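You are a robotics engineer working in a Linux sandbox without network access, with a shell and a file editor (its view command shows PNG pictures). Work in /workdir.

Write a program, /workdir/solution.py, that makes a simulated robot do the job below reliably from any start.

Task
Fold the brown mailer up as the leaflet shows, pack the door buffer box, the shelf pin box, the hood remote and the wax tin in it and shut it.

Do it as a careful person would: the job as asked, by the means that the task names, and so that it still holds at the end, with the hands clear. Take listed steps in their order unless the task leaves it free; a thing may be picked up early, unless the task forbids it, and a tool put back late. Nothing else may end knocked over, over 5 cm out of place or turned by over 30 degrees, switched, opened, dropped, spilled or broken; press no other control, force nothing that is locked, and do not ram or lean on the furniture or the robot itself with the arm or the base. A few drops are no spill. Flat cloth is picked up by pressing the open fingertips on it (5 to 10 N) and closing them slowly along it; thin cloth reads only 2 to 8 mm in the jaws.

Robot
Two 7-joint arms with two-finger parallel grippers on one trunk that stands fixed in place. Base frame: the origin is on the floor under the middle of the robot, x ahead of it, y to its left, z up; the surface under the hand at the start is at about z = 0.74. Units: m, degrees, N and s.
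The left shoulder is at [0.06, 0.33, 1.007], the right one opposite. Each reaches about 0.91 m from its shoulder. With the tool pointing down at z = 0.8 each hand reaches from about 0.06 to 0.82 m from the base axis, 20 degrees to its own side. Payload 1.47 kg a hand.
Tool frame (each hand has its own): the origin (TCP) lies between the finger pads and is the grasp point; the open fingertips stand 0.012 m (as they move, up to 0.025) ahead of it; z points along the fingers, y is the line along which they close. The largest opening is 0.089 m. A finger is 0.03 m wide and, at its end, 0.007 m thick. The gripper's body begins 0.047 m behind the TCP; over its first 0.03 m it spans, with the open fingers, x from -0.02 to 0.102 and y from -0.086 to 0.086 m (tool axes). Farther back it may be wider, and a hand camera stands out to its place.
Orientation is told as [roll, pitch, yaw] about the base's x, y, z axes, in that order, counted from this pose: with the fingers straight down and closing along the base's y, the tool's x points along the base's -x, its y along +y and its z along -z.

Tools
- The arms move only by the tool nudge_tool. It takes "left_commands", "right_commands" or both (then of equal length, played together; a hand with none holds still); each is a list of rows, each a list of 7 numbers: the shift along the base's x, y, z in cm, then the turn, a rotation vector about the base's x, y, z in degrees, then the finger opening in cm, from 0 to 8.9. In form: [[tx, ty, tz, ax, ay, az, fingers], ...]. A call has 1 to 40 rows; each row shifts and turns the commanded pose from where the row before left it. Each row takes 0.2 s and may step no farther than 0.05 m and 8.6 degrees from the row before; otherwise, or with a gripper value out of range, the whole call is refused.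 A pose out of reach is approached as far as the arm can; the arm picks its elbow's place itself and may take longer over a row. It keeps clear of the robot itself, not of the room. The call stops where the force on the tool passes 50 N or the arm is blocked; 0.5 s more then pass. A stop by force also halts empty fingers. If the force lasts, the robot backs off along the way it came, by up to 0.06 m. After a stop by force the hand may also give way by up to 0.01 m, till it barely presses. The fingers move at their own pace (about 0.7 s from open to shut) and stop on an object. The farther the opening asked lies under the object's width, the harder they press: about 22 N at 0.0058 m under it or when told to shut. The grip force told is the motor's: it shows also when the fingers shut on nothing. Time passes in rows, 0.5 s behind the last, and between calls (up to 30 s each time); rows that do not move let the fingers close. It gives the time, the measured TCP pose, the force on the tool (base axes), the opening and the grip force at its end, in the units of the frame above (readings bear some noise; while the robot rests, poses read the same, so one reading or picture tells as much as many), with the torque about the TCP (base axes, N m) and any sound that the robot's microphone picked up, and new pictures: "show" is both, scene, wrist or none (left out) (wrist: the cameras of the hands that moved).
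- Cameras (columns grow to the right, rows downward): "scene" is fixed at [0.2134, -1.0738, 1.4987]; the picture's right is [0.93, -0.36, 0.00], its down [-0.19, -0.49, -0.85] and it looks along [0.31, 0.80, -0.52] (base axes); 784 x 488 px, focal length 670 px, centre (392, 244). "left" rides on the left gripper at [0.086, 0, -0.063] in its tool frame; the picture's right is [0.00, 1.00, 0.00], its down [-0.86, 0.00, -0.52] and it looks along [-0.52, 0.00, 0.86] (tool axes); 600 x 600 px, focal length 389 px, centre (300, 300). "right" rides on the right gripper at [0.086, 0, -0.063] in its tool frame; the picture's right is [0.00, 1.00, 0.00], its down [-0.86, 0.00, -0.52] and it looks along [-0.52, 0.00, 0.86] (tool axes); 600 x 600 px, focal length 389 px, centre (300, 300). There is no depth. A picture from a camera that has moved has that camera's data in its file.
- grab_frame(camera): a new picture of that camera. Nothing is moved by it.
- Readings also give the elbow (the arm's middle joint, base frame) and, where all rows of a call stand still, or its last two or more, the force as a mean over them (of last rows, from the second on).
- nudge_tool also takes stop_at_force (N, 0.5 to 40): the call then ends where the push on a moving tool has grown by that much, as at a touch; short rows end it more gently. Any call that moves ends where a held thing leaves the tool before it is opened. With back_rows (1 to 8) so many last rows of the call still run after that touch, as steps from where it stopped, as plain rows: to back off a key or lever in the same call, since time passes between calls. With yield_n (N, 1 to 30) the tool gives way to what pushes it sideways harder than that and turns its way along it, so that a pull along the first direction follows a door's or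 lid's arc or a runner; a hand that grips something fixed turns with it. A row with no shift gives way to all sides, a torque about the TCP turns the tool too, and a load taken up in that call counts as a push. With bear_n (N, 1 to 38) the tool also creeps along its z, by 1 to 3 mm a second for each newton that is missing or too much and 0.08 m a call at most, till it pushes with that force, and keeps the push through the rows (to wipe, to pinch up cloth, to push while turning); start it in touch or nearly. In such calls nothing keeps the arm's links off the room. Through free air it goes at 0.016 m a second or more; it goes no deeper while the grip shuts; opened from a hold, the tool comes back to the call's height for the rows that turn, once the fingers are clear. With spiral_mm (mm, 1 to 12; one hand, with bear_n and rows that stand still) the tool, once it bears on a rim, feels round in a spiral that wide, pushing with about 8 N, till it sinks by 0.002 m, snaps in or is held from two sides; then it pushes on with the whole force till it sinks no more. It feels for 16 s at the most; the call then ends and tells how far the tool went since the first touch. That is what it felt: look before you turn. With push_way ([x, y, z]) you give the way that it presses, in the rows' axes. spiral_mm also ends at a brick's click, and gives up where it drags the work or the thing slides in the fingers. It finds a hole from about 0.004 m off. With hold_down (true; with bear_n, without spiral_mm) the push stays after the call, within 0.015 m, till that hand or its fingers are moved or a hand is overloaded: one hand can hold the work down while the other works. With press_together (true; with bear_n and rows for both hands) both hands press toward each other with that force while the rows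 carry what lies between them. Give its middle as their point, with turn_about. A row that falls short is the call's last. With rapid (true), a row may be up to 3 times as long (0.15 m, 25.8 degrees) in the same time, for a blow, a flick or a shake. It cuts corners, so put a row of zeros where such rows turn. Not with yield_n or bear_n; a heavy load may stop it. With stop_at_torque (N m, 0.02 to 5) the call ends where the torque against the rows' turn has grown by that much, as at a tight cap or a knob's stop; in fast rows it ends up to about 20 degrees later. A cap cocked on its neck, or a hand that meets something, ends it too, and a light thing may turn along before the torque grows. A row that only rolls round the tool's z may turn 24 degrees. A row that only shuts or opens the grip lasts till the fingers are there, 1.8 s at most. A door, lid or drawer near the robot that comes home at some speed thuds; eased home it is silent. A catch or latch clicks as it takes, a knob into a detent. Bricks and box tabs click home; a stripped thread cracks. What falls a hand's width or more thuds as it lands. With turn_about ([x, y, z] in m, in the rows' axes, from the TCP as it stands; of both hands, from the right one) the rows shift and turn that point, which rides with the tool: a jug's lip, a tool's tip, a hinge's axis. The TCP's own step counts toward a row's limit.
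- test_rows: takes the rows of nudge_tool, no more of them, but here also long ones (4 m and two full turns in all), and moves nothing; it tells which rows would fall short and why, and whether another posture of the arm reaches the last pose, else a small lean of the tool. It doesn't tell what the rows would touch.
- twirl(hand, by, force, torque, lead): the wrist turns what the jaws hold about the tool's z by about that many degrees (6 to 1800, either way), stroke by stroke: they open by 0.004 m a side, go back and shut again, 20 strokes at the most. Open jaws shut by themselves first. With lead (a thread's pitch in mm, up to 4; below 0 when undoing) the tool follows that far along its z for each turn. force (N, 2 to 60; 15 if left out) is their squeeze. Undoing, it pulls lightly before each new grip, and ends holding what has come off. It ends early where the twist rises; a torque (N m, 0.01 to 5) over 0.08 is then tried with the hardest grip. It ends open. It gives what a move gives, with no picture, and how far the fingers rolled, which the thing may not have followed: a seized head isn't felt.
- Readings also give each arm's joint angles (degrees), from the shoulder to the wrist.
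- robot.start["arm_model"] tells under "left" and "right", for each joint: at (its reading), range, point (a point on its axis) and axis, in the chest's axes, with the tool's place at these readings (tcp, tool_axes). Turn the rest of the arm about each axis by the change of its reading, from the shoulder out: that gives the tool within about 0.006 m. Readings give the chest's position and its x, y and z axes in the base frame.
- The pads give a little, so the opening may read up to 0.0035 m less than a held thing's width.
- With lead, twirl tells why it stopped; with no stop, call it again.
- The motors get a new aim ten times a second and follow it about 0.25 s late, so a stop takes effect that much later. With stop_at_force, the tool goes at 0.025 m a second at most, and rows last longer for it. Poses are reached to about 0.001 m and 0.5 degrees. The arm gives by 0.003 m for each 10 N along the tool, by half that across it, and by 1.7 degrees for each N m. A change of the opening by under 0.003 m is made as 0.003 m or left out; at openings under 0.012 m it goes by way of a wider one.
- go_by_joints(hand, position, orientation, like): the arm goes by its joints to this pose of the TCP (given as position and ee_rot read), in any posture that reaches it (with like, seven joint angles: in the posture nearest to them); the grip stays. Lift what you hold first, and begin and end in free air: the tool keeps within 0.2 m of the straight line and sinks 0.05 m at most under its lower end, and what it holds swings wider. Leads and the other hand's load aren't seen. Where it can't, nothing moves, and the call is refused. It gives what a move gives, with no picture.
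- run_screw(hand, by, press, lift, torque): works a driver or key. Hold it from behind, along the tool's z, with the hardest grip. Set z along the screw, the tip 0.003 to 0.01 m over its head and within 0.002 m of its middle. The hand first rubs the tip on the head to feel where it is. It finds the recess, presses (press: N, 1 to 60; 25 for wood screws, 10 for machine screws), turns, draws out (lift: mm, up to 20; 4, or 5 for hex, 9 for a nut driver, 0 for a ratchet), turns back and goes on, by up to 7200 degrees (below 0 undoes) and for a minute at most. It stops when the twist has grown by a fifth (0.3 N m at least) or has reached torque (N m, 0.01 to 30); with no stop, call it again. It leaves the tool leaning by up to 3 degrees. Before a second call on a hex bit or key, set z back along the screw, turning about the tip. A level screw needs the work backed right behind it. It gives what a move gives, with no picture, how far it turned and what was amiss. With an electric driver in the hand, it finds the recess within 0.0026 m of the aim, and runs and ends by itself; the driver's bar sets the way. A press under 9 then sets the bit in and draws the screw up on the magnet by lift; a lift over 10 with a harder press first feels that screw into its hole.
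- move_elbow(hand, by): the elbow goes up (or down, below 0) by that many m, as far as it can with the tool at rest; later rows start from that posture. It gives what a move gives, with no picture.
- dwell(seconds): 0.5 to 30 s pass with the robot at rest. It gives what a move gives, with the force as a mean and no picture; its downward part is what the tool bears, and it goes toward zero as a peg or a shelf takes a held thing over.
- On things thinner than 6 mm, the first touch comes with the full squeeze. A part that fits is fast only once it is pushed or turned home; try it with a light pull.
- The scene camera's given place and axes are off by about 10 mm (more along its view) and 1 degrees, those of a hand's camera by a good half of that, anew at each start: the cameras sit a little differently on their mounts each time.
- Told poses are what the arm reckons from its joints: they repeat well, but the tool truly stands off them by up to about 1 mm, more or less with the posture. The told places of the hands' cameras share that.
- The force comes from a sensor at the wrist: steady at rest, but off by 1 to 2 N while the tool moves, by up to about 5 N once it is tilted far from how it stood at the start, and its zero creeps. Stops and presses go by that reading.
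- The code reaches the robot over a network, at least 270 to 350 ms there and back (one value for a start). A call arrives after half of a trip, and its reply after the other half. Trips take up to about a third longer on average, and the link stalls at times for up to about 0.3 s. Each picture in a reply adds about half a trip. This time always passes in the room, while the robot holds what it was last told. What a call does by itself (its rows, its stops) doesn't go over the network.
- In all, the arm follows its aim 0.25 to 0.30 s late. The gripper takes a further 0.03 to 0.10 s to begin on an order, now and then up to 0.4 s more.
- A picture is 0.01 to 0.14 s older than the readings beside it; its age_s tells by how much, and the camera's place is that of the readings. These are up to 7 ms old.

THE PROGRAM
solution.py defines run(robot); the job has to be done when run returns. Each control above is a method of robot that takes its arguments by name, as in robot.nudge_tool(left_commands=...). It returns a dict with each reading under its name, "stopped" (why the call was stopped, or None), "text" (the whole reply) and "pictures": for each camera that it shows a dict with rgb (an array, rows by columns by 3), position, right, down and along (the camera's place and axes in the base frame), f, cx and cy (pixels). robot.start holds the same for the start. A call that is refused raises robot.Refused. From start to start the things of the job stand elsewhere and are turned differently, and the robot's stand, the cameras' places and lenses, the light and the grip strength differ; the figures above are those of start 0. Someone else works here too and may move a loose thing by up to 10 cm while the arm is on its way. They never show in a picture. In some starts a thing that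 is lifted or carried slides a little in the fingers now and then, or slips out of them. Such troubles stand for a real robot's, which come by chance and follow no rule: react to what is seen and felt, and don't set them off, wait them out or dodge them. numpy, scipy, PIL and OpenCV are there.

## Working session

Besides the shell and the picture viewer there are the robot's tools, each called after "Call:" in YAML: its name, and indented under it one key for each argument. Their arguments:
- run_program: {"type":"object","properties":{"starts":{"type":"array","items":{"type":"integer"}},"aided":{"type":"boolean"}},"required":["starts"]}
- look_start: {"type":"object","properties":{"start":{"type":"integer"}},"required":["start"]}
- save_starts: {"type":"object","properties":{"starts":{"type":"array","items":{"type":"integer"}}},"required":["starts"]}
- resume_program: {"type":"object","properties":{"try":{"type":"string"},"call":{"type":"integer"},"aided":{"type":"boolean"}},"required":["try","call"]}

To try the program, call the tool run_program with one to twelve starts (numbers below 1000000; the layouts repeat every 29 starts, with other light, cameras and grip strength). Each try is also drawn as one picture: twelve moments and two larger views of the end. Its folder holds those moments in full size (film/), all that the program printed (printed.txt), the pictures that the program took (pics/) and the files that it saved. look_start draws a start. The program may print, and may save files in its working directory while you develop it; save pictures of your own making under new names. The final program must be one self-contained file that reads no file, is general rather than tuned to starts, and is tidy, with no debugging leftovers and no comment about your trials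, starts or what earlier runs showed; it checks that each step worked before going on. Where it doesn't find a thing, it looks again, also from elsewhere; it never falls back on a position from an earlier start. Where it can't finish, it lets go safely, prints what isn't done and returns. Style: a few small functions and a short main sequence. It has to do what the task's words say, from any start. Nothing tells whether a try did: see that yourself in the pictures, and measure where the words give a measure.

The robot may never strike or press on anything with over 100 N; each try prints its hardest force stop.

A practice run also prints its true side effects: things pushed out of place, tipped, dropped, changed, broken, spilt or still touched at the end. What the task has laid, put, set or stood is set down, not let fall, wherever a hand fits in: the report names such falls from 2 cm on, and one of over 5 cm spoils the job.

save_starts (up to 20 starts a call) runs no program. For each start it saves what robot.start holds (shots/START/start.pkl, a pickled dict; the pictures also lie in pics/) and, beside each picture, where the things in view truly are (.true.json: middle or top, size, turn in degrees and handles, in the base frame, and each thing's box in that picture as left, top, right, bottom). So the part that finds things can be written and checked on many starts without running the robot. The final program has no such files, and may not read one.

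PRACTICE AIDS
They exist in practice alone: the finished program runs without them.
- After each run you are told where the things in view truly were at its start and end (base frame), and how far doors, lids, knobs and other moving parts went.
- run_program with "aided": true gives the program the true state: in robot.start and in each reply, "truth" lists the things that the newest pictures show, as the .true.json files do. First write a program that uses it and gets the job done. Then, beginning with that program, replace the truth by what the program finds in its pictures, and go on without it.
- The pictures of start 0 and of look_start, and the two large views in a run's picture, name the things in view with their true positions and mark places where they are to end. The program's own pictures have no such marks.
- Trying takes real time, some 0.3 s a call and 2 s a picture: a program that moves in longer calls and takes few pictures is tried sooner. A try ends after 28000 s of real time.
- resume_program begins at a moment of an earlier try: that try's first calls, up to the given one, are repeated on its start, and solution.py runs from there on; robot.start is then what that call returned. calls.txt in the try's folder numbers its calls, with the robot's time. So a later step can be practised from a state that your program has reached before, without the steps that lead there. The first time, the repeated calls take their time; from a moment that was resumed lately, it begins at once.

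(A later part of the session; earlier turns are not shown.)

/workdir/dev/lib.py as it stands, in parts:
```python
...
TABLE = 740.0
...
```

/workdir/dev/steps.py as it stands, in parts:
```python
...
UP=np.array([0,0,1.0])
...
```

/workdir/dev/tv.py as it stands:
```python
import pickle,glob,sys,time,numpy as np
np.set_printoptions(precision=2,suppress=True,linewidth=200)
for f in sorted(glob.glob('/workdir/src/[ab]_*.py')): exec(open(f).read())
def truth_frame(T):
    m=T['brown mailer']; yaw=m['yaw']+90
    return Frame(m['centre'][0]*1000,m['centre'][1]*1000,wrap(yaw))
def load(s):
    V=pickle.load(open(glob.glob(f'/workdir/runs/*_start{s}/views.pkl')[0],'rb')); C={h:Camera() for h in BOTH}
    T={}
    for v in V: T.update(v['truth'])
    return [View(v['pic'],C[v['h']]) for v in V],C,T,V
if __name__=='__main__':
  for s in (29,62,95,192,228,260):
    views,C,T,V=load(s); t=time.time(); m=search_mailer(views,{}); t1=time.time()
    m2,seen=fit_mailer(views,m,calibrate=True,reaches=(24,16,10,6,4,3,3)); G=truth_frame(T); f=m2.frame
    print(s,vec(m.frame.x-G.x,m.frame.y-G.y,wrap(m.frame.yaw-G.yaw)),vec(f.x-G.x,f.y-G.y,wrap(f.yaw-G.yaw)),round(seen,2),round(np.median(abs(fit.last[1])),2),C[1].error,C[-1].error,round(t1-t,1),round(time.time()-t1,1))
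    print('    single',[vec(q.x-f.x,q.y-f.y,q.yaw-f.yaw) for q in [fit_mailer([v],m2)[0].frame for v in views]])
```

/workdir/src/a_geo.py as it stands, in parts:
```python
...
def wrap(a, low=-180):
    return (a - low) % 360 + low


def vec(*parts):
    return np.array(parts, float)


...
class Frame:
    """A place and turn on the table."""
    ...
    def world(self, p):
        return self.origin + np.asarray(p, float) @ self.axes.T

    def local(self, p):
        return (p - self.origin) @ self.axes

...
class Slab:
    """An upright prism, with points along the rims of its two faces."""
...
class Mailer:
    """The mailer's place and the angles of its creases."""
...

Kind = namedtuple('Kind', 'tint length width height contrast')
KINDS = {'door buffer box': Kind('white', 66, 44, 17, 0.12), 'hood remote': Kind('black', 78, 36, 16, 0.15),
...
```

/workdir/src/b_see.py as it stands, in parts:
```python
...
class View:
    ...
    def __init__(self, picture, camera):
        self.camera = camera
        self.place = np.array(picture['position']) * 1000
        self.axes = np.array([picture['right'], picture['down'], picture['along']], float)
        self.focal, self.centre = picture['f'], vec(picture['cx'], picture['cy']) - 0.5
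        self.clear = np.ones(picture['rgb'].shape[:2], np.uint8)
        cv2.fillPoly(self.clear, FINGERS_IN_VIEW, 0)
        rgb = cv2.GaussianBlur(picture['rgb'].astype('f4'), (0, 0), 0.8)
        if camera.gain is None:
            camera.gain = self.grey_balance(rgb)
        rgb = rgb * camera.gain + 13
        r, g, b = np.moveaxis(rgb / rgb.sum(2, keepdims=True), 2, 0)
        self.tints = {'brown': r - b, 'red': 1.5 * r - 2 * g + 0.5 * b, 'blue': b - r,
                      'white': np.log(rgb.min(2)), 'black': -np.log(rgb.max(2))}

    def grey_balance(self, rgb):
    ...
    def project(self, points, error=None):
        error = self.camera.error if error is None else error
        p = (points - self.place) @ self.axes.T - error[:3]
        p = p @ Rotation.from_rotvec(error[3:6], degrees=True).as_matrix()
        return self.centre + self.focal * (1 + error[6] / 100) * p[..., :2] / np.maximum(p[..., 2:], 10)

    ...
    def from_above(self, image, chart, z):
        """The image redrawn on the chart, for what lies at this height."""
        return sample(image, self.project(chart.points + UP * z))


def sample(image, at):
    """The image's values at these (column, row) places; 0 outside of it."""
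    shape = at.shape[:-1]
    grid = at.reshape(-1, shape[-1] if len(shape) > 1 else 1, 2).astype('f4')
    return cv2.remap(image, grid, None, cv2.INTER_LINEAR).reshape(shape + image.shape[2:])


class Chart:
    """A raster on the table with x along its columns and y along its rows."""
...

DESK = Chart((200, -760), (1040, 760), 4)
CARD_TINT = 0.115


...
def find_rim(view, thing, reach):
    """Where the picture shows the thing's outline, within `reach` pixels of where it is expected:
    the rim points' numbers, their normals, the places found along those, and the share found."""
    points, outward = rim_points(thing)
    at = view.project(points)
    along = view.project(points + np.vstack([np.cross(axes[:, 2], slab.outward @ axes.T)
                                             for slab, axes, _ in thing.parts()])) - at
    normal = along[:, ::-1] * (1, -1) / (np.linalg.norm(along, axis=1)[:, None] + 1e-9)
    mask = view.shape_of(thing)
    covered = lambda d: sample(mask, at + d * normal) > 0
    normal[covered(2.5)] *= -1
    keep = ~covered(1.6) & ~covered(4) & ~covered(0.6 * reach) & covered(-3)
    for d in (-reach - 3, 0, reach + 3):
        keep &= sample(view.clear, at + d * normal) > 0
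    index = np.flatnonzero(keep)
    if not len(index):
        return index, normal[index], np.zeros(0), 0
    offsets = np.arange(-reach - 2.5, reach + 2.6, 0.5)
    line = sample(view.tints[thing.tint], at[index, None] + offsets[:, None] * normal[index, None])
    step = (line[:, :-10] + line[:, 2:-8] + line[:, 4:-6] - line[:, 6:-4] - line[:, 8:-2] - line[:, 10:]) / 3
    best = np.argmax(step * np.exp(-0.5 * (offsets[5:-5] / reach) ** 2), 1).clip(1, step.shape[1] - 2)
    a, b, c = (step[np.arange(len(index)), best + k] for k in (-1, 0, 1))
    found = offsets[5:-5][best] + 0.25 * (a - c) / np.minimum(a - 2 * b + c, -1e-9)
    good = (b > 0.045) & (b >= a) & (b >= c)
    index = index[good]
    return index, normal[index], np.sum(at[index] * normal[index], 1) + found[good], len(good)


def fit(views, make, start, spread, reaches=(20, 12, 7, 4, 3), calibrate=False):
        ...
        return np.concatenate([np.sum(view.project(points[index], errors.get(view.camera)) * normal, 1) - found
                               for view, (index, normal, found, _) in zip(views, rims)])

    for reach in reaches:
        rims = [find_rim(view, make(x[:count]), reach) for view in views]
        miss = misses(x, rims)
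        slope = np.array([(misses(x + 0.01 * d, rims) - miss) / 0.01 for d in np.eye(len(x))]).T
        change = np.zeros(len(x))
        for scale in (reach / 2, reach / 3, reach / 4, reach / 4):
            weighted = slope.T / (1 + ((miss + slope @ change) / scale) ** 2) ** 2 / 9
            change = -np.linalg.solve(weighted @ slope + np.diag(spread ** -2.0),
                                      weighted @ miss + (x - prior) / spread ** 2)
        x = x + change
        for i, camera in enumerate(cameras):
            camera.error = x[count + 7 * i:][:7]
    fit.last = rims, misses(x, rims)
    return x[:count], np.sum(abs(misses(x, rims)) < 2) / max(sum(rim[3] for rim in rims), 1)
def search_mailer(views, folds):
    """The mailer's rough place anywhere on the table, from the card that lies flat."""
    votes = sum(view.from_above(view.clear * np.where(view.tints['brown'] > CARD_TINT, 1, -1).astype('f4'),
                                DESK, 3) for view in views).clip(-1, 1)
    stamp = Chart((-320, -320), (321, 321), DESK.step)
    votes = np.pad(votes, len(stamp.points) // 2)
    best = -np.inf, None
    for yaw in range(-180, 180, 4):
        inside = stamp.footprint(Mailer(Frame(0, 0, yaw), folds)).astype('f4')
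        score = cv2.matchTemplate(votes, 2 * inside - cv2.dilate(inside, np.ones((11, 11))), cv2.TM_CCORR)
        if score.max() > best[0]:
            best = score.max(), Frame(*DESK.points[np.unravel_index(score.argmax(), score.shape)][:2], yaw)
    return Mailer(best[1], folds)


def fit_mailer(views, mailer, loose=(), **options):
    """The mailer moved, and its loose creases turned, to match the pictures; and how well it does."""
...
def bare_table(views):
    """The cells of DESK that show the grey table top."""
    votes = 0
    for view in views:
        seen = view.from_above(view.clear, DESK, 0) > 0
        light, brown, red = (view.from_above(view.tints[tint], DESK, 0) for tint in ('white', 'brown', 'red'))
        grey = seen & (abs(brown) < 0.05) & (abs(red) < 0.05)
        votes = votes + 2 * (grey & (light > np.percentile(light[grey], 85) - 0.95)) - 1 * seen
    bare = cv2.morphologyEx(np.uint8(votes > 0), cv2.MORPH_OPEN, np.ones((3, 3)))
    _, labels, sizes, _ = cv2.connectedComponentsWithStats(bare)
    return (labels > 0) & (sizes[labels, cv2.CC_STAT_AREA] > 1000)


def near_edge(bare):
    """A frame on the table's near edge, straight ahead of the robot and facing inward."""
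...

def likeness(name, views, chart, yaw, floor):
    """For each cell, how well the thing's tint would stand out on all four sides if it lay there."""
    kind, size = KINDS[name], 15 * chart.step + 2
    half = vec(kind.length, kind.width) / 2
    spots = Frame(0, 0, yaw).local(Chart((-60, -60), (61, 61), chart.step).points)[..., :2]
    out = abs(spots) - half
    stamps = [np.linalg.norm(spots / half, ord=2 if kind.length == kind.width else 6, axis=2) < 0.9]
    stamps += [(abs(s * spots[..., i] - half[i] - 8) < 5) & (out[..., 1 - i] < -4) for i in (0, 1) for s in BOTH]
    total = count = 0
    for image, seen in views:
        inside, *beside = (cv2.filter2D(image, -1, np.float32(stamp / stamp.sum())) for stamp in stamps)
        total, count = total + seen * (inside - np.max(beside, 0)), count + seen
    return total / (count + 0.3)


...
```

View /workdir/dev/v.png

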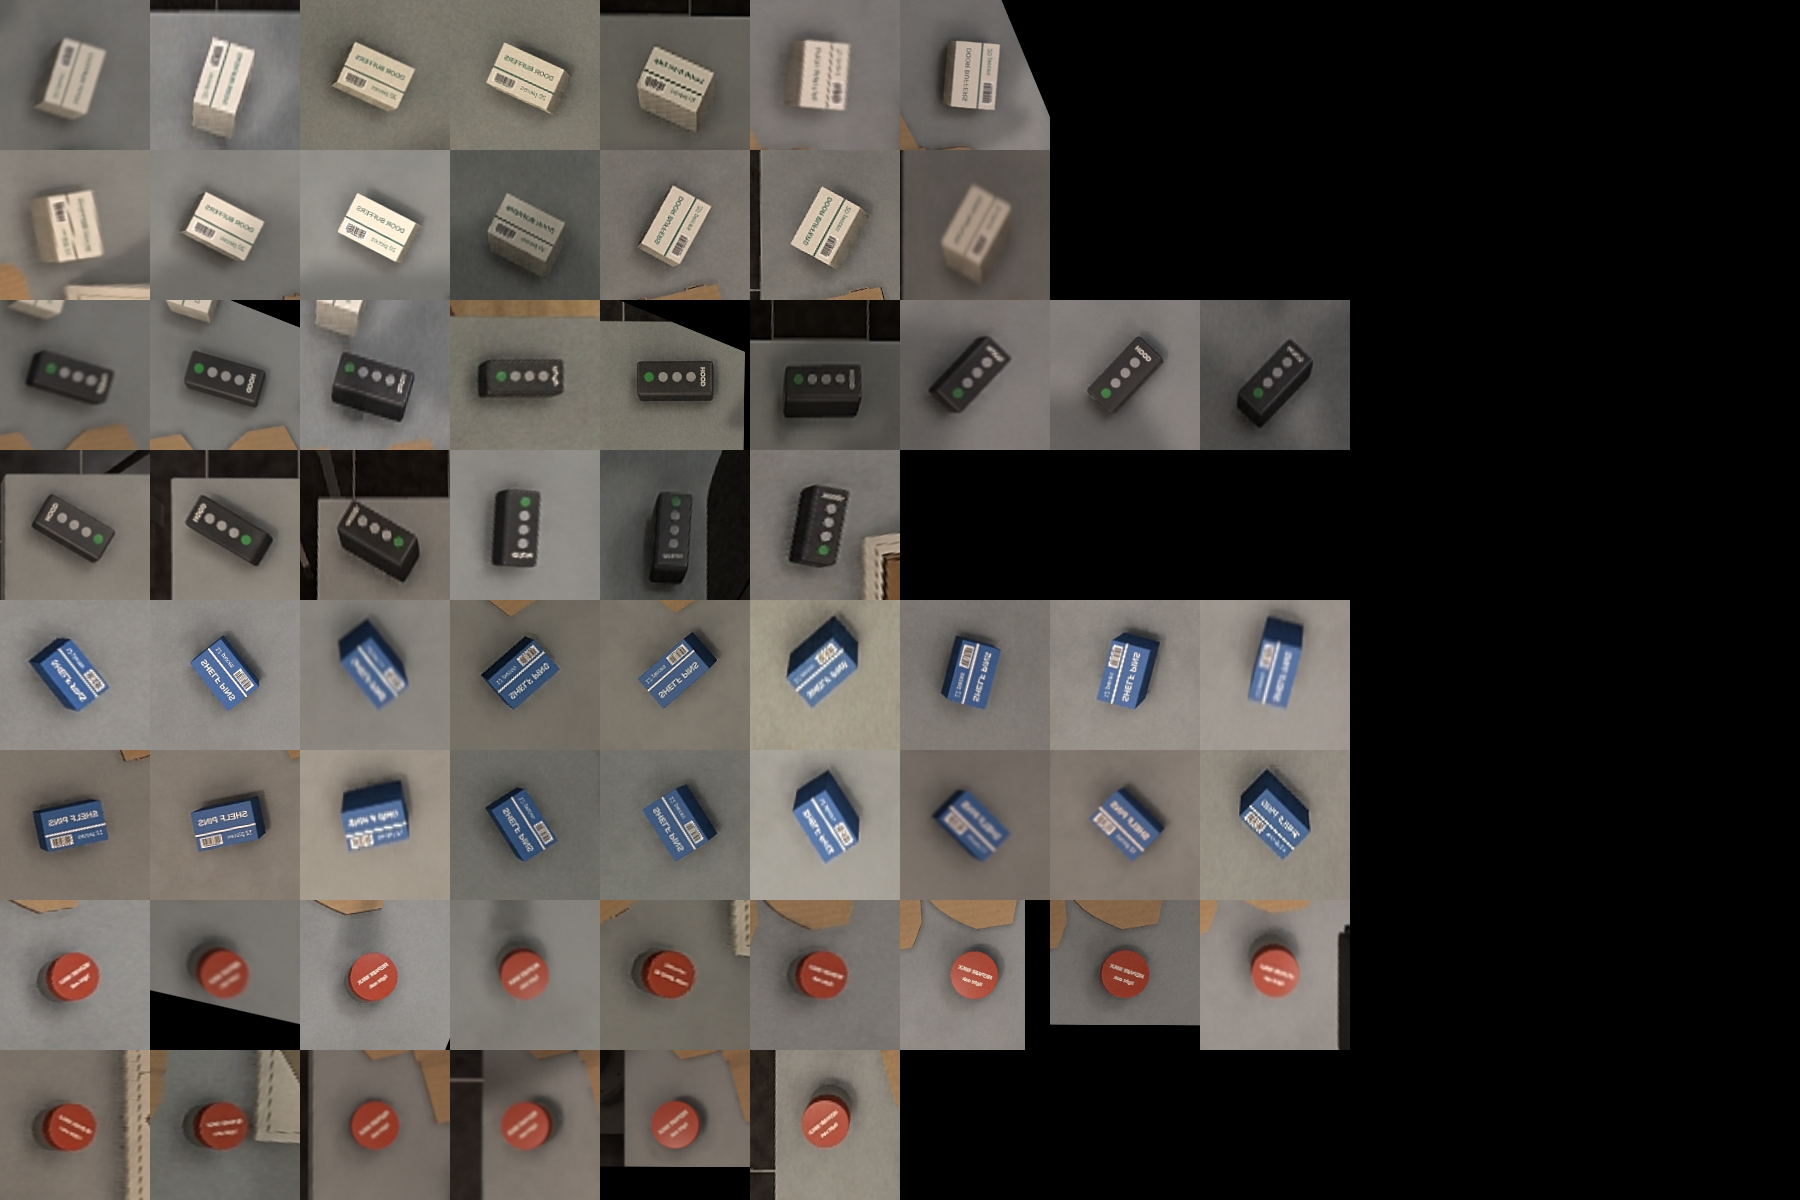

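```bash
cd /workdir; cat > dev/tv3.py <<'E'
exec(open('/workdir/dev/tv.py').read().split("if __name__")[0])
acc={n:[] for n in KINDS}
for s in (29,62,95,192,228,260):
    views,C,T,V=load(s); m=search_mailer(views,{}); m,seen=fit_mailer(views,m,calibrate=True,reaches=(24,16,10,6,4,3,3))
    for n in KINDS:
        c=np.array(T[n]['centre'])*1000; ch=Chart((-55,-45),(55,45),0.25); ch.points=Frame(c[0],c[1],T[n]['yaw']+90*(n=='hood remote')).world(ch.points-UP*TABLE)
        for w,v in zip(views,V):
            if w.from_above(w.clear,ch,17).min()>0 and np.linalg.norm(w.place-c)<430:
                im=np.log(w.from_above(v['pic']['rgb']*w.camera.gain+13,ch,KINDS[n].height)); acc[n].append(im-np.median(np.r_[im[:20].reshape(-1,3),im[-20:].reshape(-1,3)],0))
out=[]
for n in KINDS:
    a=np.median(acc[n],0); im=np.clip(np.exp(a)*130,0,255).astype('u1'); print(n,len(acc[n]))
    for p in ((0,14),(0,0),(-25,0),(-11,0),(0,-5),(0,5),(-18,-12),(-18,12),(18,12),(18,-12),(0,-15)): print('  ',p,a[180+4*p[1]-3:180+4*p[1]+4,220+4*p[0]-3:220+4*p[0]+4].mean((0,1)))
    im[::40,:8]=255; im[:8,20::40]=255
    out.append(im)
cv2.imwrite('dev/v.png',np.hstack(out)[...,::-1])
E
python3 dev/tv3.py 2>&1 | paste - - - - 
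```

```text
<string>:150: RuntimeWarning: invalid value encountered in divide	
numpy/_core/fromnumeric.py:3860: RuntimeWarning: Mean of empty slice.	  return _methods._mean(a, axis=axis, dtype=dtype,	
numpy/_core/_methods.py:144: RuntimeWarning: invalid value encountered in scalar divide
  ret = ret.dtype.type(ret / rcount)	/workdir/dev/tv3.py:12: RuntimeWarning: invalid value encountered in cast	  a=np.median(acc[n],0); im=np.clip(np.exp(a)*130,0,255).astype('u1'); print(n,len(acc[n]))	door buffer box 2
   (0, 14) [0.54 0.49 0.44]	   (0, 0) [0.54 0.49 0.44]	   (-25, 0) [0.53 0.49 0.44]	   (-11, 0) [0.54 0.48 0.45]
   (0, -5) [-0.07  0.01 -0.08]	   (0, 5) [0.49 0.46 0.42]	   (-18, -12) [0.37 0.35 0.29]	   (-18, 12) [0.53 0.5  0.45]
   (18, 12) [0.53 0.5  0.46]	   (18, -12) [ 0.01 -0.04 -0.04]	   (0, -15) [0.53 0.49 0.45]	hood remote 2
   (0, 14) [-0.78 -0.8  -0.79]	   (0, 0) [0.15 0.13 0.13]	   (-25, 0) [-0.13 -0.16 -0.18]	   (-11, 0) [-0.17 -0.19 -0.18]
   (0, -5) [-0.37 -0.39 -0.39]	   (0, 5) [-0.18 -0.21 -0.2 ]	   (-18, -12) [-0.67 -0.7  -0.7 ]	   (-18, 12) [-0.72 -0.75 -0.75]
   (18, 12) [-0.74 -0.77 -0.76]	   (18, -12) [-0.67 -0.7  -0.71]	   (0, -15) [-0.68 -0.72 -0.72]	shelf pin box 5
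   (0, 14) [-0.48 -0.21  0.17]	   (0, 0) [-0.47 -0.2   0.17]	   (-25, 0) [-0.47 -0.2   0.17]	   (-11, 0) [-0.47 -0.21  0.16]
   (0, -5) [0.11 0.17 0.3 ]	   (0, 5) [0.02 0.12 0.3 ]	   (-18, -12) [-0.19 -0.04  0.2 ]	   (-18, 12) [-0.46 -0.2   0.16]
   (18, 12) [-0.47 -0.21  0.15]	   (18, -12) [0.2  0.17 0.17]	   (0, -15) [-0.48 -0.2   0.17]	wax tin 0
Traceback (most recent call last):	  File "/workdir/dev/tv3.py", line 13, in <module>	    for p in ((0,14),(0,0),(-25,0),(-11,0),(0,-5),(0,5),(-18,-12),(-18,12),(18,12),(18,-12),(0,-15)): print('  ',p,a[180+4*p[1]-3:180+4*p[1]+4,220+4*p[0]-3:220+4*p[0]+4].mean((0,1)))	                                                                                                                   ~^^^^^^^^^^^^^^^^^^^^^^^^^^^^^^^^^^^^^^^^^^^^^^^^^^^^^
IndexError: invalid index to scalar variable.			
```

View /workdir/dev/v.png

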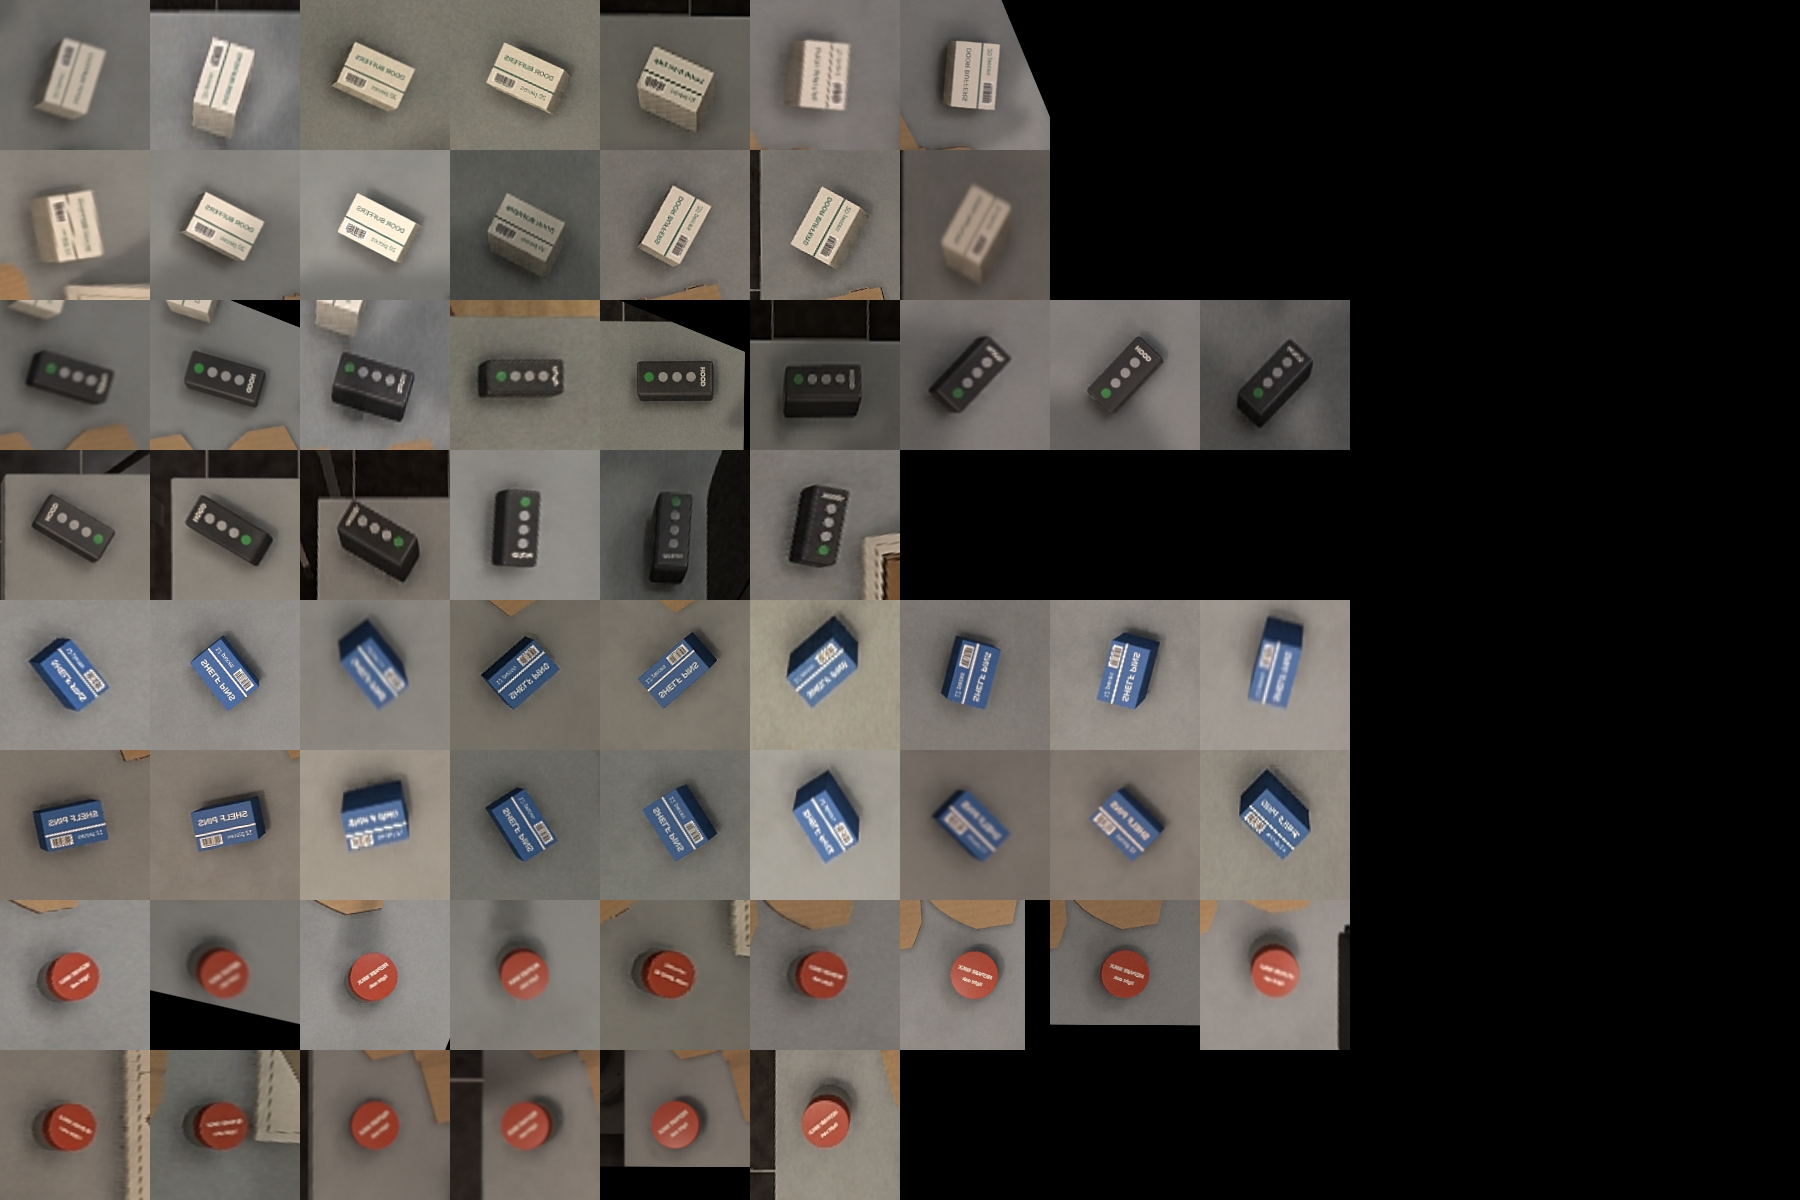

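```bash
cd /workdir; sed -i 's/<430/<520/; s/((0,14),(0,0),.*(0,-15)): print/((0,14),(25,0),(-25,0)): print/' dev/tv3.py; python3 dev/tv3.py 2>&1 | paste - - - - 
```

```text
<string>:150: RuntimeWarning: invalid value encountered in divide	door buffer box 5	   (0, 14) [0.54 0.5  0.45]	   (25, 0) [0.54 0.5  0.44]
   (-25, 0) [0.53 0.48 0.44]	hood remote 3	   (0, 14) [-0.71 -0.74 -0.73]	   (25, 0) [-0.5  -0.   -0.48]
   (-25, 0) [-0.17 -0.2  -0.23]	shelf pin box 8	   (0, 14) [-0.49 -0.21  0.17]	   (25, 0) [-0.49 -0.21  0.16]
   (-25, 0) [-0.48 -0.21  0.17]	wax tin 3	   (0, 14) [ 0.21 -0.46 -0.61]	   (25, 0) [ 0.12 -0.44 -0.55]
   (-25, 0) [-0.03 -0.18 -0.2 ]			
```

View /workdir/dev/v.png

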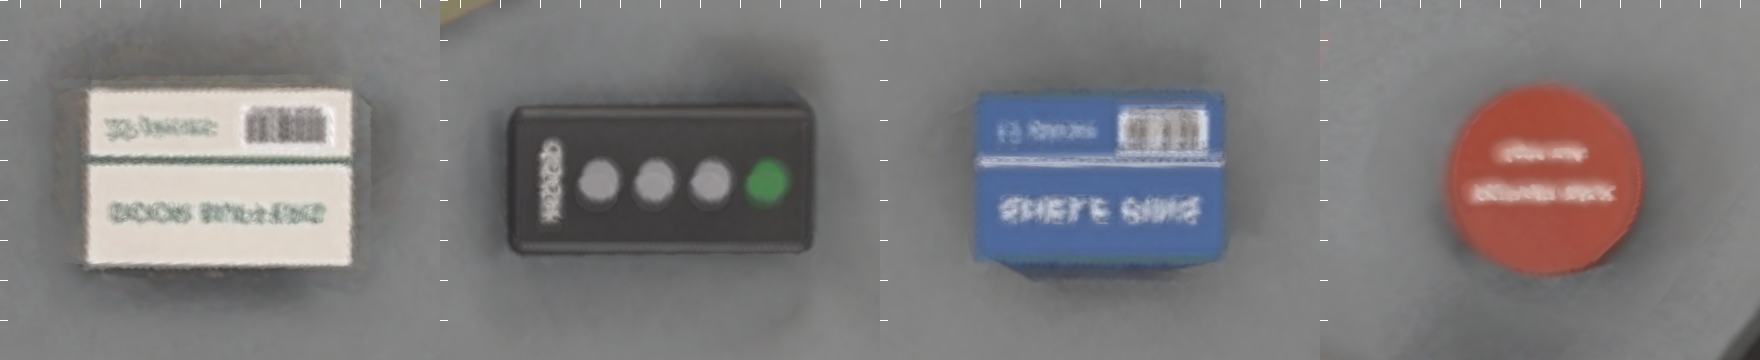

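```bash
cd /workdir; python3 - <<'E'
s=open('/workdir/src/a_geo.py').read()
s=s[:s.index("Kind = namedtuple")]+'''# A thing's top is painted in patches: (x, y, length, width, corner radius, log of its colour over the table's).
Kind = namedtuple('Kind', 'height patches')
KINDS = {
    'door buffer box': Kind(17, [(0, 0, 66, 44, 0, (0.54, 0.5, 0.45)), (0, -5, 66, 2, 0, (-0.2, 0, -0.1)),
                                 (16.5, -14, 21, 9, 0, (0, 0, 0)), (-1, 8, 54, 5, 0, (0.3, 0.33, 0.28))]),
    'hood remote': Kind(16, [(0, 0, 78, 36, 4, (-0.7, -0.7, -0.7)), (-27, 0, 6, 20, 0, (-0.1, -0.1, -0.1)),
                             *[(x, 0, 10.5, 10.5, 5.2, (0.2, 0.2, 0.2)) for x in (-15, -1.3, 12.5)],
                             (26.5, 0, 10.5, 10.5, 5.2, (-0.5, 0, -0.5))]),
    'shelf pin box': Kind(18, [(0, 0, 62, 40, 0, (-0.5, -0.2, 0.17)), (0, -5, 62, 2, 0, (0.3, 0.3, 0.35)),
                               (16, -13, 22, 11, 0, (0.25, 0.22, 0.22)), (0, 7.5, 50, 6, 0, (0.1, 0.15, 0.3))]),
    'wax tin': Kind(18, [(0, 0, 48, 48, 24, (0.2, -0.46, -0.6)), (0, 0, 26, 26, 13, (0.25, -0.25, -0.35))]),
}


class Thing:
    """One of the things to pack, its length along the frame's first axis."""

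    def __init__(self, name, frame):
        self.name, self.frame = name, frame
        self.length, self.width = KINDS[name].patches[0][2:4]
        self.round = self.length == self.width

    def parts(self):
        corners = [(1, 1), (-1, 1), (-1, -1), (1, -1)] * vec(self.length, self.width) / 2
        return [(Slab(corners, KINDS[self.name].height), self.frame.axes, self.frame.origin)]
'''
open('/workdir/src/a_geo.py','w').write(s)
s=open('/workdir/src/b_see.py').read()
s=s[:s.index("def likeness")]+'''def mosaic(views, chart, z):
    """The log colours of what lies at this height, mostly from the nearest views."""
    total = weights = 1e-9
    for view in views:
        weight = view.from_above(view.trust, chart, z)
        weight = weight * (300 / np.linalg.norm(chart.points - view.place, axis=2)) ** 4
        total = total + weight[..., None] * view.from_above(view.colours, chart, z)
        weights = weights + weight[..., None]
    return np.float32(total / weights)


def painted_top(name, yaw, step, ground):
    """The thing's top on a ground of that colour, and the mask of the top with a margin round it."""
    spots = Frame(0, 0, yaw).local(Chart((-48, -48), (49, 49), step).points)[..., :2]
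    picture, distances = np.zeros((*spots.shape[:2], 3)) + ground, []
    for x, y, length, width, radius, colour in KINDS[name].patches:
        out = abs(spots - (x, y)) - (length / 2, width / 2) + radius
        distances.append(np.linalg.norm(np.maximum(out, 0), axis=2) + np.minimum(out.max(2), 0) - radius)
        picture += np.clip(0.5 - distances[-1] / max(step, 2), 0, 1)[..., None] * (colour - picture)
    return picture, np.float32(distances[0] < 6)


def best_match(name, views, chart, yaws, allowed=1, floor=0):
    """The thing where its painted top correlates best with the pictures, and that correlation."""
    image = mosaic(views, chart, floor + KINDS[name].height)
    best = -1, None
    for yaw in yaws:
        picture, mask = painted_top(name, yaw, chart.step, CARD_COLOUR if floor else 0)
        mask /= mask.sum()
        picture -= np.tensordot(mask, picture)
        shared = sum(cv2.filter2D(image[..., c], -1, np.float32(mask * picture[..., c])) for c in range(3))
        varied = cv2.filter2D(np.sum(image ** 2, 2), -1, mask) - np.sum(cv2.filter2D(image, -1, mask) ** 2, 2)
        score = allowed * shared / np.sqrt((abs(varied) + 0.02) * np.tensordot(mask, picture ** 2).sum())
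        if score.max() > best[0]:
            best = score.max(), Frame(*chart.points[np.unravel_index(score.argmax(), score.shape)][:2], yaw)
            best_match.last = score
    return Thing(name, best[1]), best[0]


def search_thing(name, views, chart, allowed=1, floor=0):
    """The thing, searched for coarsely on the chart and then finely, or None if it is not seen."""
    one_way = name == 'wax tin'
    rough = best_match(name, views, chart, [0] if one_way else range(0, 360, 12), allowed, floor)[0].frame
    near = Chart((rough.x - 60, rough.y - 60), (rough.x + 60, rough.y + 60), 1)
    thing, score = best_match(name, views, near, [0] if one_way else rough.yaw + np.arange(-12, 13, 2), 1, floor)
    return thing, score
'''
s=s.replace("""        self.tints = {'brown': r - b, 'red': 1.5 * r - 2 * g + 0.5 * b, 'blue': b - r,
                      'white': np.log(rgb.min(2)), 'black': -np.log(rgb.max(2))}
""","""        self.brown = r - b
        self.colours = np.log(rgb / np.median(rgb[self.clear > 0]))
        self.trust = np.minimum(cv2.distanceTransform(np.pad(self.clear, 1), cv2.DIST_L2, 3)[1:-1, 1:-1], 60) ** 2
""")
s=s.replace("view.tints[thing.tint]","view.brown").replace("view.tints['brown']","view.brown")
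s=s.replace("""        light, brown, red = (view.from_above(view.tints[tint], DESK, 0) for tint in ('white', 'brown', 'red'))
        grey = seen & (abs(brown) < 0.05) & (abs(red) < 0.05)
""","""        colours = view.from_above(view.colours, DESK, 0)
        grey, light = seen & (np.ptp(colours, axis=2) < 0.15), colours.mean(2)
""")
s=s.replace("DESK = Chart((200, -760), (1040, 760), 4)","DESK = Chart((200, -760), (1040, 760), 3)")
s=s.replace("CARD_TINT = 0.115","CARD_TINT = 0.115\nCARD_COLOUR = vec(0.2, -0.05, -0.35)")
s=s.replace("stamp = Chart((-320, -320), (321, 321), DESK.step)","stamp = Chart((-321, -321), (322, 322), DESK.step)").replace("np.ones((11, 11))","np.ones((15, 15))")
s=s.replace("scale in (reach / 2,","scale in (reach / 2,")
open('/workdir/src/b_see.py','w').write(s)
E
cat > dev/tv2.py <<'E'
exec(open('/workdir/dev/tv.py').read().split("if __name__")[0])
rows=[]
for s in (29,62,95,192,228,260):
    views,C,T,V=load(s); m=search_mailer(views,{}); m,seen=fit_mailer(views,m,calibrate=True,reaches=(24,16,10,6,4,3,3))
    t=time.time(); bare=bare_table(views); e=near_edge(bare); print(s,round(seen,2),'edge',vec(e.x,e.yaw))
    top=np.zeros(bare.shape,np.uint8); cv2.fillConvexPoly(top,cv2.convexHull(cv2.findNonZero(np.uint8(bare))),1)
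    allowed=cv2.erode(top,np.ones((7,7)))
    ims=[cv2.cvtColor(np.uint8(bare*255),cv2.COLOR_GRAY2RGB),np.clip(np.exp(mosaic(views,DESK,17))*120,0,255)]
    for n in KINDS:
        c=np.array(T[n]['centre'])*1000; err=lambda th:vec(th.frame.x-c[0],th.frame.y-c[1],wrap(th.frame.yaw-T[n]['yaw']-90*(n=='hood remote'))*(n!='wax tin'))
        yaws=[0] if n=='wax tin' else range(0,360,12)
        r=best_match(n,views,DESK,yaws,allowed)[1]; o=best_match(n,views,DESK,yaws,allowed*(np.linalg.norm(DESK.points-c,axis=2)>50))[1]
        th,sc=search_thing(n,views,DESK,allowed); ch=Chart(c[:2]-150,c[:2]+150,3)
        print('  ',n[0],vec(r,o,sc),err(th),*[np.r_[err(a),b] for a,b in (search_thing(n,[w],ch) for w in views if w.from_above(w.clear,ch,17)[35:65,35:65].min()>0)])
    rows.append(np.hstack([np.rot90(i)[:,::-1] for i in ims]).astype('u1'))
cv2.imwrite('dev/v.png',np.hstack([np.vstack(rows[:3]),np.vstack(rows[3:])])[...,::-1])
E
time python3 dev/tv2.py
```

```text
29 0.59 edge [389.56  -0.15]
   d [0.84 0.55 0.82] [-1.  1.  1.] [0.  1.  1.  0.8] [-1.    1.    1.    0.83]
   h [0.66 0.51 0.7 ] [-1.  2.  0.] [-13.     0.     0.     0.54] [-1.    2.    0.    0.71] [0.   0.   0.   0.56]
   s [0.36 0.29 0.42] [-2.  0.  0.] [-7.   -6.   -2.    0.34] [-2.    0.    0.    0.42] [  0.   -30.   -38.     0.25]
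   w [0.53 0.35 0.55] [-3.  2. -0.] [-4.    2.   -0.    0.48] [-3.    2.   -0.    0.56] [-150.      9.     -0.      0.28]
62 0.56 edge [388.74   0.54]
   d [0.79 0.53 0.85] [0. 0. 0.] [1.   0.   0.   0.82] [0.   0.   0.   0.85] [0.   3.   0.   0.82]
   h [0.57 0.49 0.6 ] [ 0.  3. -1.] [-11.    3.   -1.    0.6] [-4.   24.   -1.    0.59]
   s [0.34 0.3  0.39] [-2.  0. -1.] [  9.   12.  179.    0.4] [-6.    3.   -1.    0.51] [  2.   15.  179.    0.3]
   w [0.5  0.35 0.5 ] [-9. -2. -0.] [-9.  -2.  -0.   0.5]
95 0.53 edge [388.46   0.12]
   d [0.81 0.56 0.85] [0. 0. 1.] [-1.    0.   -1.    0.81]
   h [0.69 0.43 0.72] [ 0. -1.  0.] [-12.    5.    2.    0.5] [ 0.   -1.   -2.    0.74] [  28.   -127.     46.      0.46]
   s [0.3 0.3 0.3] [ 296. -485.   -9.] [  15.      3.   -179.      0.35] [  4.   -20.   -95.     0.28] [-1.    4.    1.    0.43]
   w [0.51 0.34 0.53] [-1. -2.  0.] [-5.   -1.    0.    0.51] [ 0.   -2.    0.    0.43] [-1.  -2.   0.   0.6] [  76.   -155.      0.      0.26]
192 0.58 edge [389.36   0.33]
   d [0.76 0.67 0.79] [ 0.  1. -1.] [ 0.    1.   -1.    0.79]
   h [0.49 0.49 0.49] [ 457.  409. -150.] [  48.   -128.    150.      0.49] [9.  8.  0.  0.7] [116.   -51.   -30.     0.52]
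   s [0.36 0.3  0.37] [-2.  0.  0.] [-2.    0.    0.    0.44] [ 7.   -2.    0.    0.35] [ 1.   -1.    2.    0.25]
   w [0.6  0.35 0.63] [-5.  1.  0.] [-8.    2.    0.    0.51]
228 0.58 edge [389.79   0.22]
   d [0.84 0.54 0.88] [1. 1. 1.] [ 0.    0.   -1.    0.85] [2.   2.   1.   0.87] [1.   1.   1.   0.84]
   h [0.62 0.46 0.66] [-4.  3. -2.] [ 100.   -155.    -94.      0.44]
   s [0.38 0.29 0.41] [-2.  0.  1.] [-4.   -3.    1.    0.48] [-14.     9.   179.     0.38] [ -89.     15.   -105.      0.18]
   w [0.48 0.35 0.49] [-7.  1. -0.] [-8.    0.   -0.    0.42]
260 0.51 edge [389.48   0.2 ]
   d [0.83 0.52 0.89] [ 0.  0. -1.] [ 1.   -1.   -1.    0.86] [0.   0.   1.   0.87] [ 0.   -1.   -1.    0.79]
   h [0.45 0.45 0.47] [146. 127.  80.] [   1.   -153.     80.      0.46]
   s [0.35 0.3  0.35] [0. 0. 1.] [4.   3.   1.   0.37] [0.   0.   1.   0.33] [-12.  -20.  -97.    0.3]
   w [0.36 0.36 0.36] [ 474. -296.   -0.] [-1.   -1.   -0.    0.57] [ 2.    0.   -0.    0.31] [ -19.   -210.     -0.      0.24]<string>:150: RuntimeWarning: invalid value encountered in divide

real	1m57.851s
user	1m57.544s
sys	0m0.780s
```

View /workdir/dev/v.png

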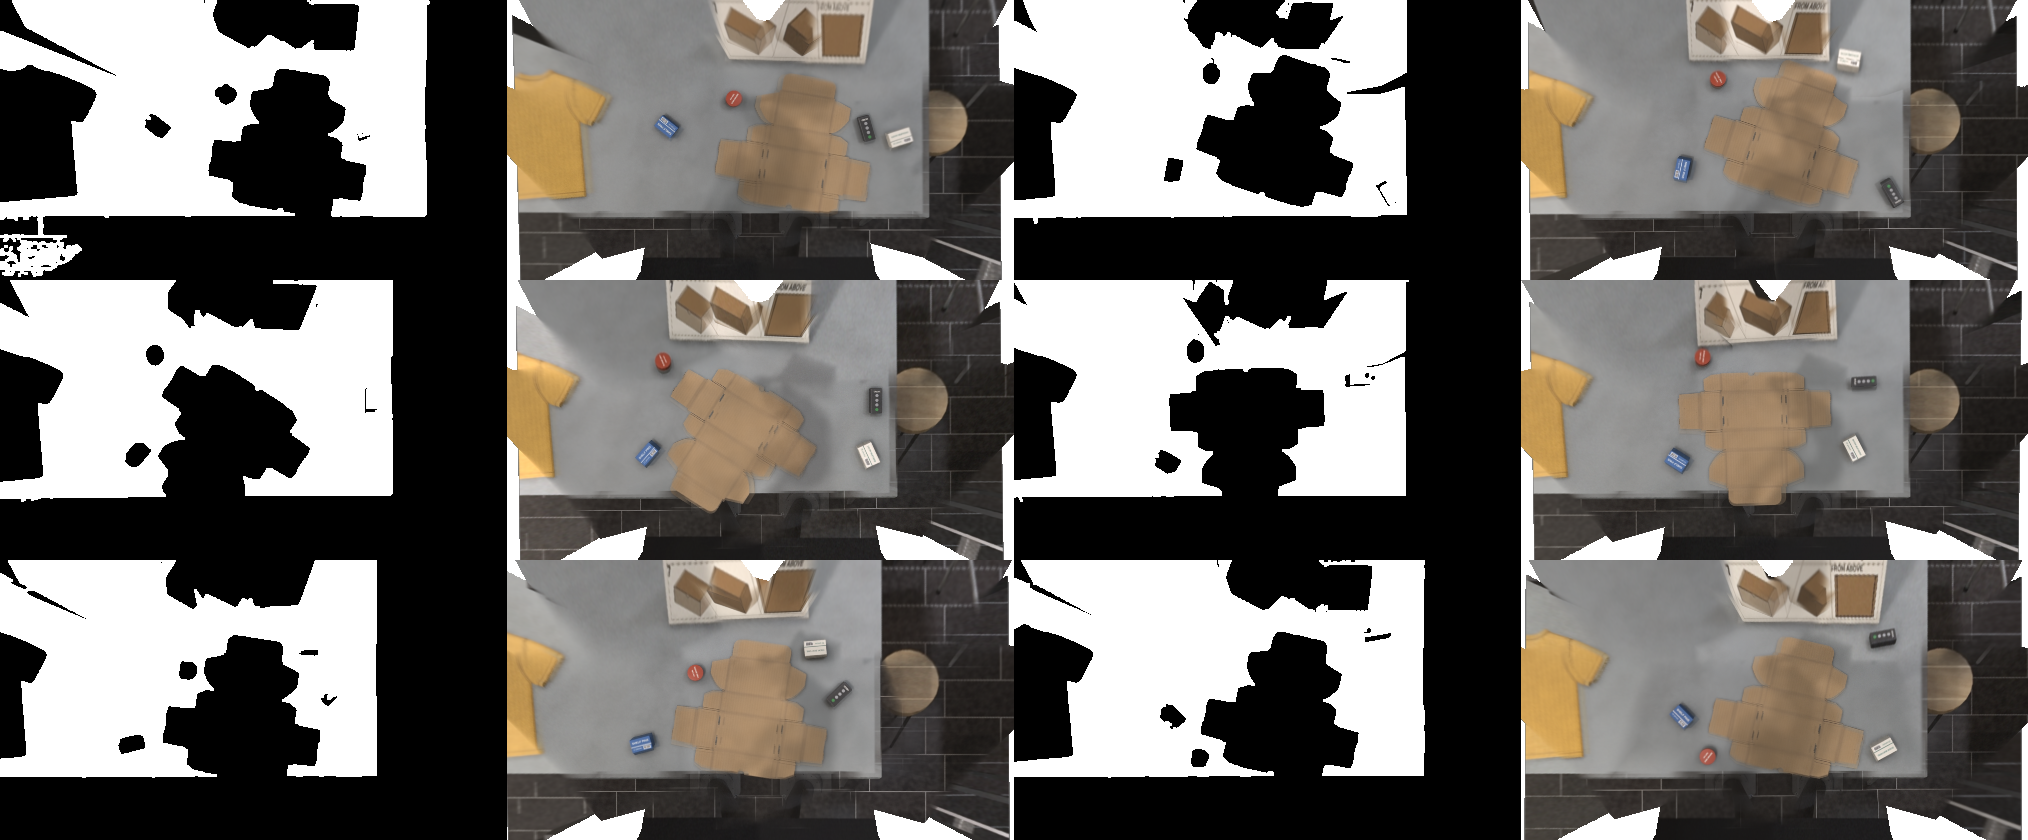

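```bash
cd /workdir; python3 - <<'E'
s=open('/workdir/src/b_see.py').read()
s=s[:s.index("def painted_top")]+'''def painted_top(name, yaw, step, ground, slant):
    """The thing's top on a ground of that colour, and a mask of it and its margin
    without its sides, which reach as far as `slant`."""
    def distance(patch, shift=0):
        x, y, length, width, radius, _ = patch
        out = abs(Frame(0, 0, yaw).local(points - shift)[..., :2] - (x, y)) - (length / 2, width / 2) + radius
        return np.linalg.norm(np.maximum(out, 0), axis=2) + np.minimum(out.max(2), 0) - radius

    points, patches = Chart((-48, -48), (49, 49), step).points, KINDS[name].patches
    picture = np.zeros(points.shape) + ground
    for patch in patches:
        picture += np.clip(0.5 - distance(patch) / max(step, 2), 0, 1)[..., None] * (patch[5] - picture)
    top = distance(patches[0])
    sides = (top > -1) & (np.min([distance(patches[0], k * slant) for k in (0.3, 0.6, 1)], 0) < np.minimum(top - 1, 3))
    return picture, np.float32((top < MARGIN) & ~sides)


MARGIN = 6
SHADE = -0.2
HUES = np.float32([(0.3, 0.3, 0.3), (1, 0, -1), (-0.7, 1.4, -0.7)]).T


def best_match(name, views, chart, yaws, allowed=1, floor=0, slant=0 * UP):
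    """The frame where the thing's painted top correlates best with the pictures, and that correlation."""
    image = mosaic(views, chart, floor + KINDS[name].height) @ HUES
    squares, best = np.sum(image ** 2, 2), (-1, None)
    for yaw in yaws:
        picture, mask = painted_top(name, yaw, chart.step, (CARD_COLOUR if floor else 0) + SHADE, slant)
        mask /= mask.sum()
        picture = (picture - np.tensordot(mask, picture)) @ HUES
        shared = sum(cv2.filter2D(image[..., c], -1, np.float32(mask * picture[..., c])) for c in range(3))
        varied = cv2.filter2D(squares, -1, mask) - np.sum(cv2.filter2D(image, -1, mask) ** 2, 2)
        score = allowed * shared / np.sqrt((abs(varied) + 0.005) * np.tensordot(mask, picture ** 2).sum())
        if score.max() > best[0]:
            best = score.max(), Frame(*chart.points[np.unravel_index(score.argmax(), score.shape)][:2], yaw)
    return best[::-1]


def search_thing(name, views, chart, allowed=1, floor=0):
    """The thing, searched for coarsely on the chart and then finely, or None if it is not seen."""
    yaws = [0] if name == 'wax tin' else np.arange(0, 360, 12)
    rough = best_match(name, views, chart, yaws, allowed, floor)[0]
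    near = Chart((rough.x - 64, rough.y - 64), (rough.x + 64, rough.y + 64), 1)
    view = max(views, key=lambda view: view.weight(near, 0).mean())
    sight = view.place - rough.origin
    yaws = [0] if name == 'wax tin' else rough.yaw + np.add.outer((0, 180), np.arange(-16, 17, 2)).ravel()
    frame, score = best_match(name, [view], near, yaws, 1, floor, sight * (1, 1, 0) * KINDS[name].height / sight[2])
    return Thing(name, frame), score
'''
s=s.replace("""        weight = view.from_above(view.trust, chart, z)
        weight = weight * (300 / np.linalg.norm(chart.points - view.place, axis=2)) ** 4
        total = total + weight[..., None] * view.from_above(view.colours, chart, z)
        weights = weights + weight[..., None]
""","""        weight = view.weight(chart, z)[..., None]
        total, weights = total + weight * view.from_above(view.colours, chart, z), weights + weight
""").replace("total = weights = 1e-9","total, weights = 0, 1e-9")
s=s.replace("""        return sample(image, self.project(chart.points + UP * z))
""","""        return sample(image, self.project(chart.points + UP * z))

    def weight(self, chart, z):
        \"\"\"How well each cell of the chart is seen.\"\"\"
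        return self.from_above(self.trust, chart, z) * (300 / np.linalg.norm(chart.points - self.place, axis=2)) ** 4
""").replace("[1:-1, 1:-1], 60) ** 2","[1:-1, 1:-1], 30) ** 2")
open('/workdir/src/b_see.py','w').write(s)
E
cat > dev/tv2.py <<'E'
exec(open('/workdir/dev/tv.py').read().split("if __name__")[0])
for a in sys.argv[1:]: exec(a)
for s in (29,62,95,192,228,260):
    views,C,T,V=load(s); m,seen=fit_mailer(views,Mailer(truth_frame(T)),calibrate=True,reaches=(16,10,6,4,3))
    bare=bare_table(views); top=np.zeros(bare.shape,np.uint8); cv2.fillConvexPoly(top,cv2.convexHull(cv2.findNonZero(np.uint8(bare))),1)
    allowed=cv2.erode(top,np.ones((7,7)))
    for n in KINDS:
        c=np.array(T[n]['centre'])*1000; err=lambda th:vec(th.frame.x-c[0],th.frame.y-c[1],wrap(th.frame.yaw-T[n]['yaw']-90*(n=='hood remote'))*(n!='wax tin'))
        yaws=[0] if n=='wax tin' else range(0,360,12); ch=Chart(c[:2]-150,c[:2]+150,3)
        r=best_match(n,views,ch,yaws,np.linalg.norm(ch.points-c,axis=2)<20)[1]; of,o=best_match(n,views,DESK,yaws,allowed*(np.linalg.norm(DESK.points-c,axis=2)>50))
        th,sc=search_thing(n,views,ch)
        print(s,n[0],vec(r,o,sc),(int(of.x),int(of.y)),err(th),*[np.r_[err(a),b] for a,b in (search_thing(n,[w],ch) for w in views if w.from_above(w.clear,ch,17)[35:65,35:65].min()>0 and np.linalg.norm(w.place-c)<560)])
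E
time python3 dev/tv2.py 2>&1 | sort -k2,2 -s
```

```text
<string>:150: RuntimeWarning: invalid value encountered in divide
29 d [0.85 0.49 0.42] (416, -484) [ 43.  61. -15.]
62 d [0.87 0.52 0.88] (890, 239) [-1.  0.  0.] [1.   0.   0.   0.88] [-1.    0.    0.    0.88]
95 d [0.89 0.54 0.89] (869, 242) [ 0.  0. -1.]
192 d [0.79 0.53 0.82] (881, 224) [ 1.  1. -1.]
228 d [0.83 0.52 0.9 ] (1037, -163) [1. 2. 1.] [0.   0.   1.   0.88] [1.  2.  1.  0.9]
260 d [0.91 0.5  0.9 ] (1037, -439) [-1.  0. -1.] [ 1.  -1.  -1.   0.9] [-1.   0.  -1.   0.9]
29 h [0.71 0.39 0.88] (950, 704) [-1.  1.  0.] [-1.    1.    0.    0.88]
62 h [0.64 0.34 0.86] (1037, 278) [0. 2. 1.]
95 h [0.75 0.38 0.84] (1037, -91) [-1. -2.  0.] [-1.   -2.    0.    0.84]
192 h [0.6  0.36 0.81] (929, 758) [-2.  1.  0.] [0.   0.   0.   0.87] [-2.    1.    0.    0.81]
228 h [0.67 0.35 0.36] (1037, -121) [ 0.  3. -4.]
260 h [0.36 0.33 0.78] (980, 704) [ 2. -2.  0.]
29 s [0.6  0.43 0.88] (539, 749) [-2.  0.  0.] [-2.    0.    0.    0.88]
62 s [0.61 0.43 0.87] (533, 746) [-2. -1.  1.] [-1.    0.    1.    0.87] [-2.   -1.    1.    0.87]
95 s [0.57 0.39 0.86] (671, 149) [-1. -1. -1.] [ 0.   -1.   -1.    0.84] [-1.   -1.   -1.    0.86]
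192 s [0.66 0.4  0.88] (521, 749) [-1.  0.  0.] [-1.    0.    0.    0.87] [-1.    0.    0.    0.88]
228 s [0.61 0.45 0.88] (782, 758) [-1.  0.  1.] [-1.    1.    1.    0.88] [-1.    0.    1.    0.88]
260 s [0.58 0.45 0.83] (524, 755) [0. 0. 1.] [1.   0.   1.   0.83] [0.   0.   1.   0.83]
29 w [0.8  0.38 0.83] (974, 71) [-2.  1. -0.] [-2.    1.   -0.    0.83] [ 0.    1.   -0.    0.81]
62 w [0.71 0.38 0.82] (743, 209) [-5. -1. -0.]
95 w [0.83 0.37 0.85] (716, 125) [-1.  0.  0.] [-1.    0.    0.    0.85] [ 0.   -2.    0.    0.84]
192 w [0.81 0.37 0.71] (665, 167) [-3.  0.  0.]
228 w [0.8 0.4 0.4] (728, 188) [-5.  0. -0.]
260 w [0.79 0.42 0.79] (758, -157) [ 0. -1. -0.] [ 0.    0.   -0.    0.83] [ 0.    0.   -0.    0.82] [ 0.   -1.   -0.    0.84]
real	1m3.640s
user	1m3.792s
sys	0m0.242s
```

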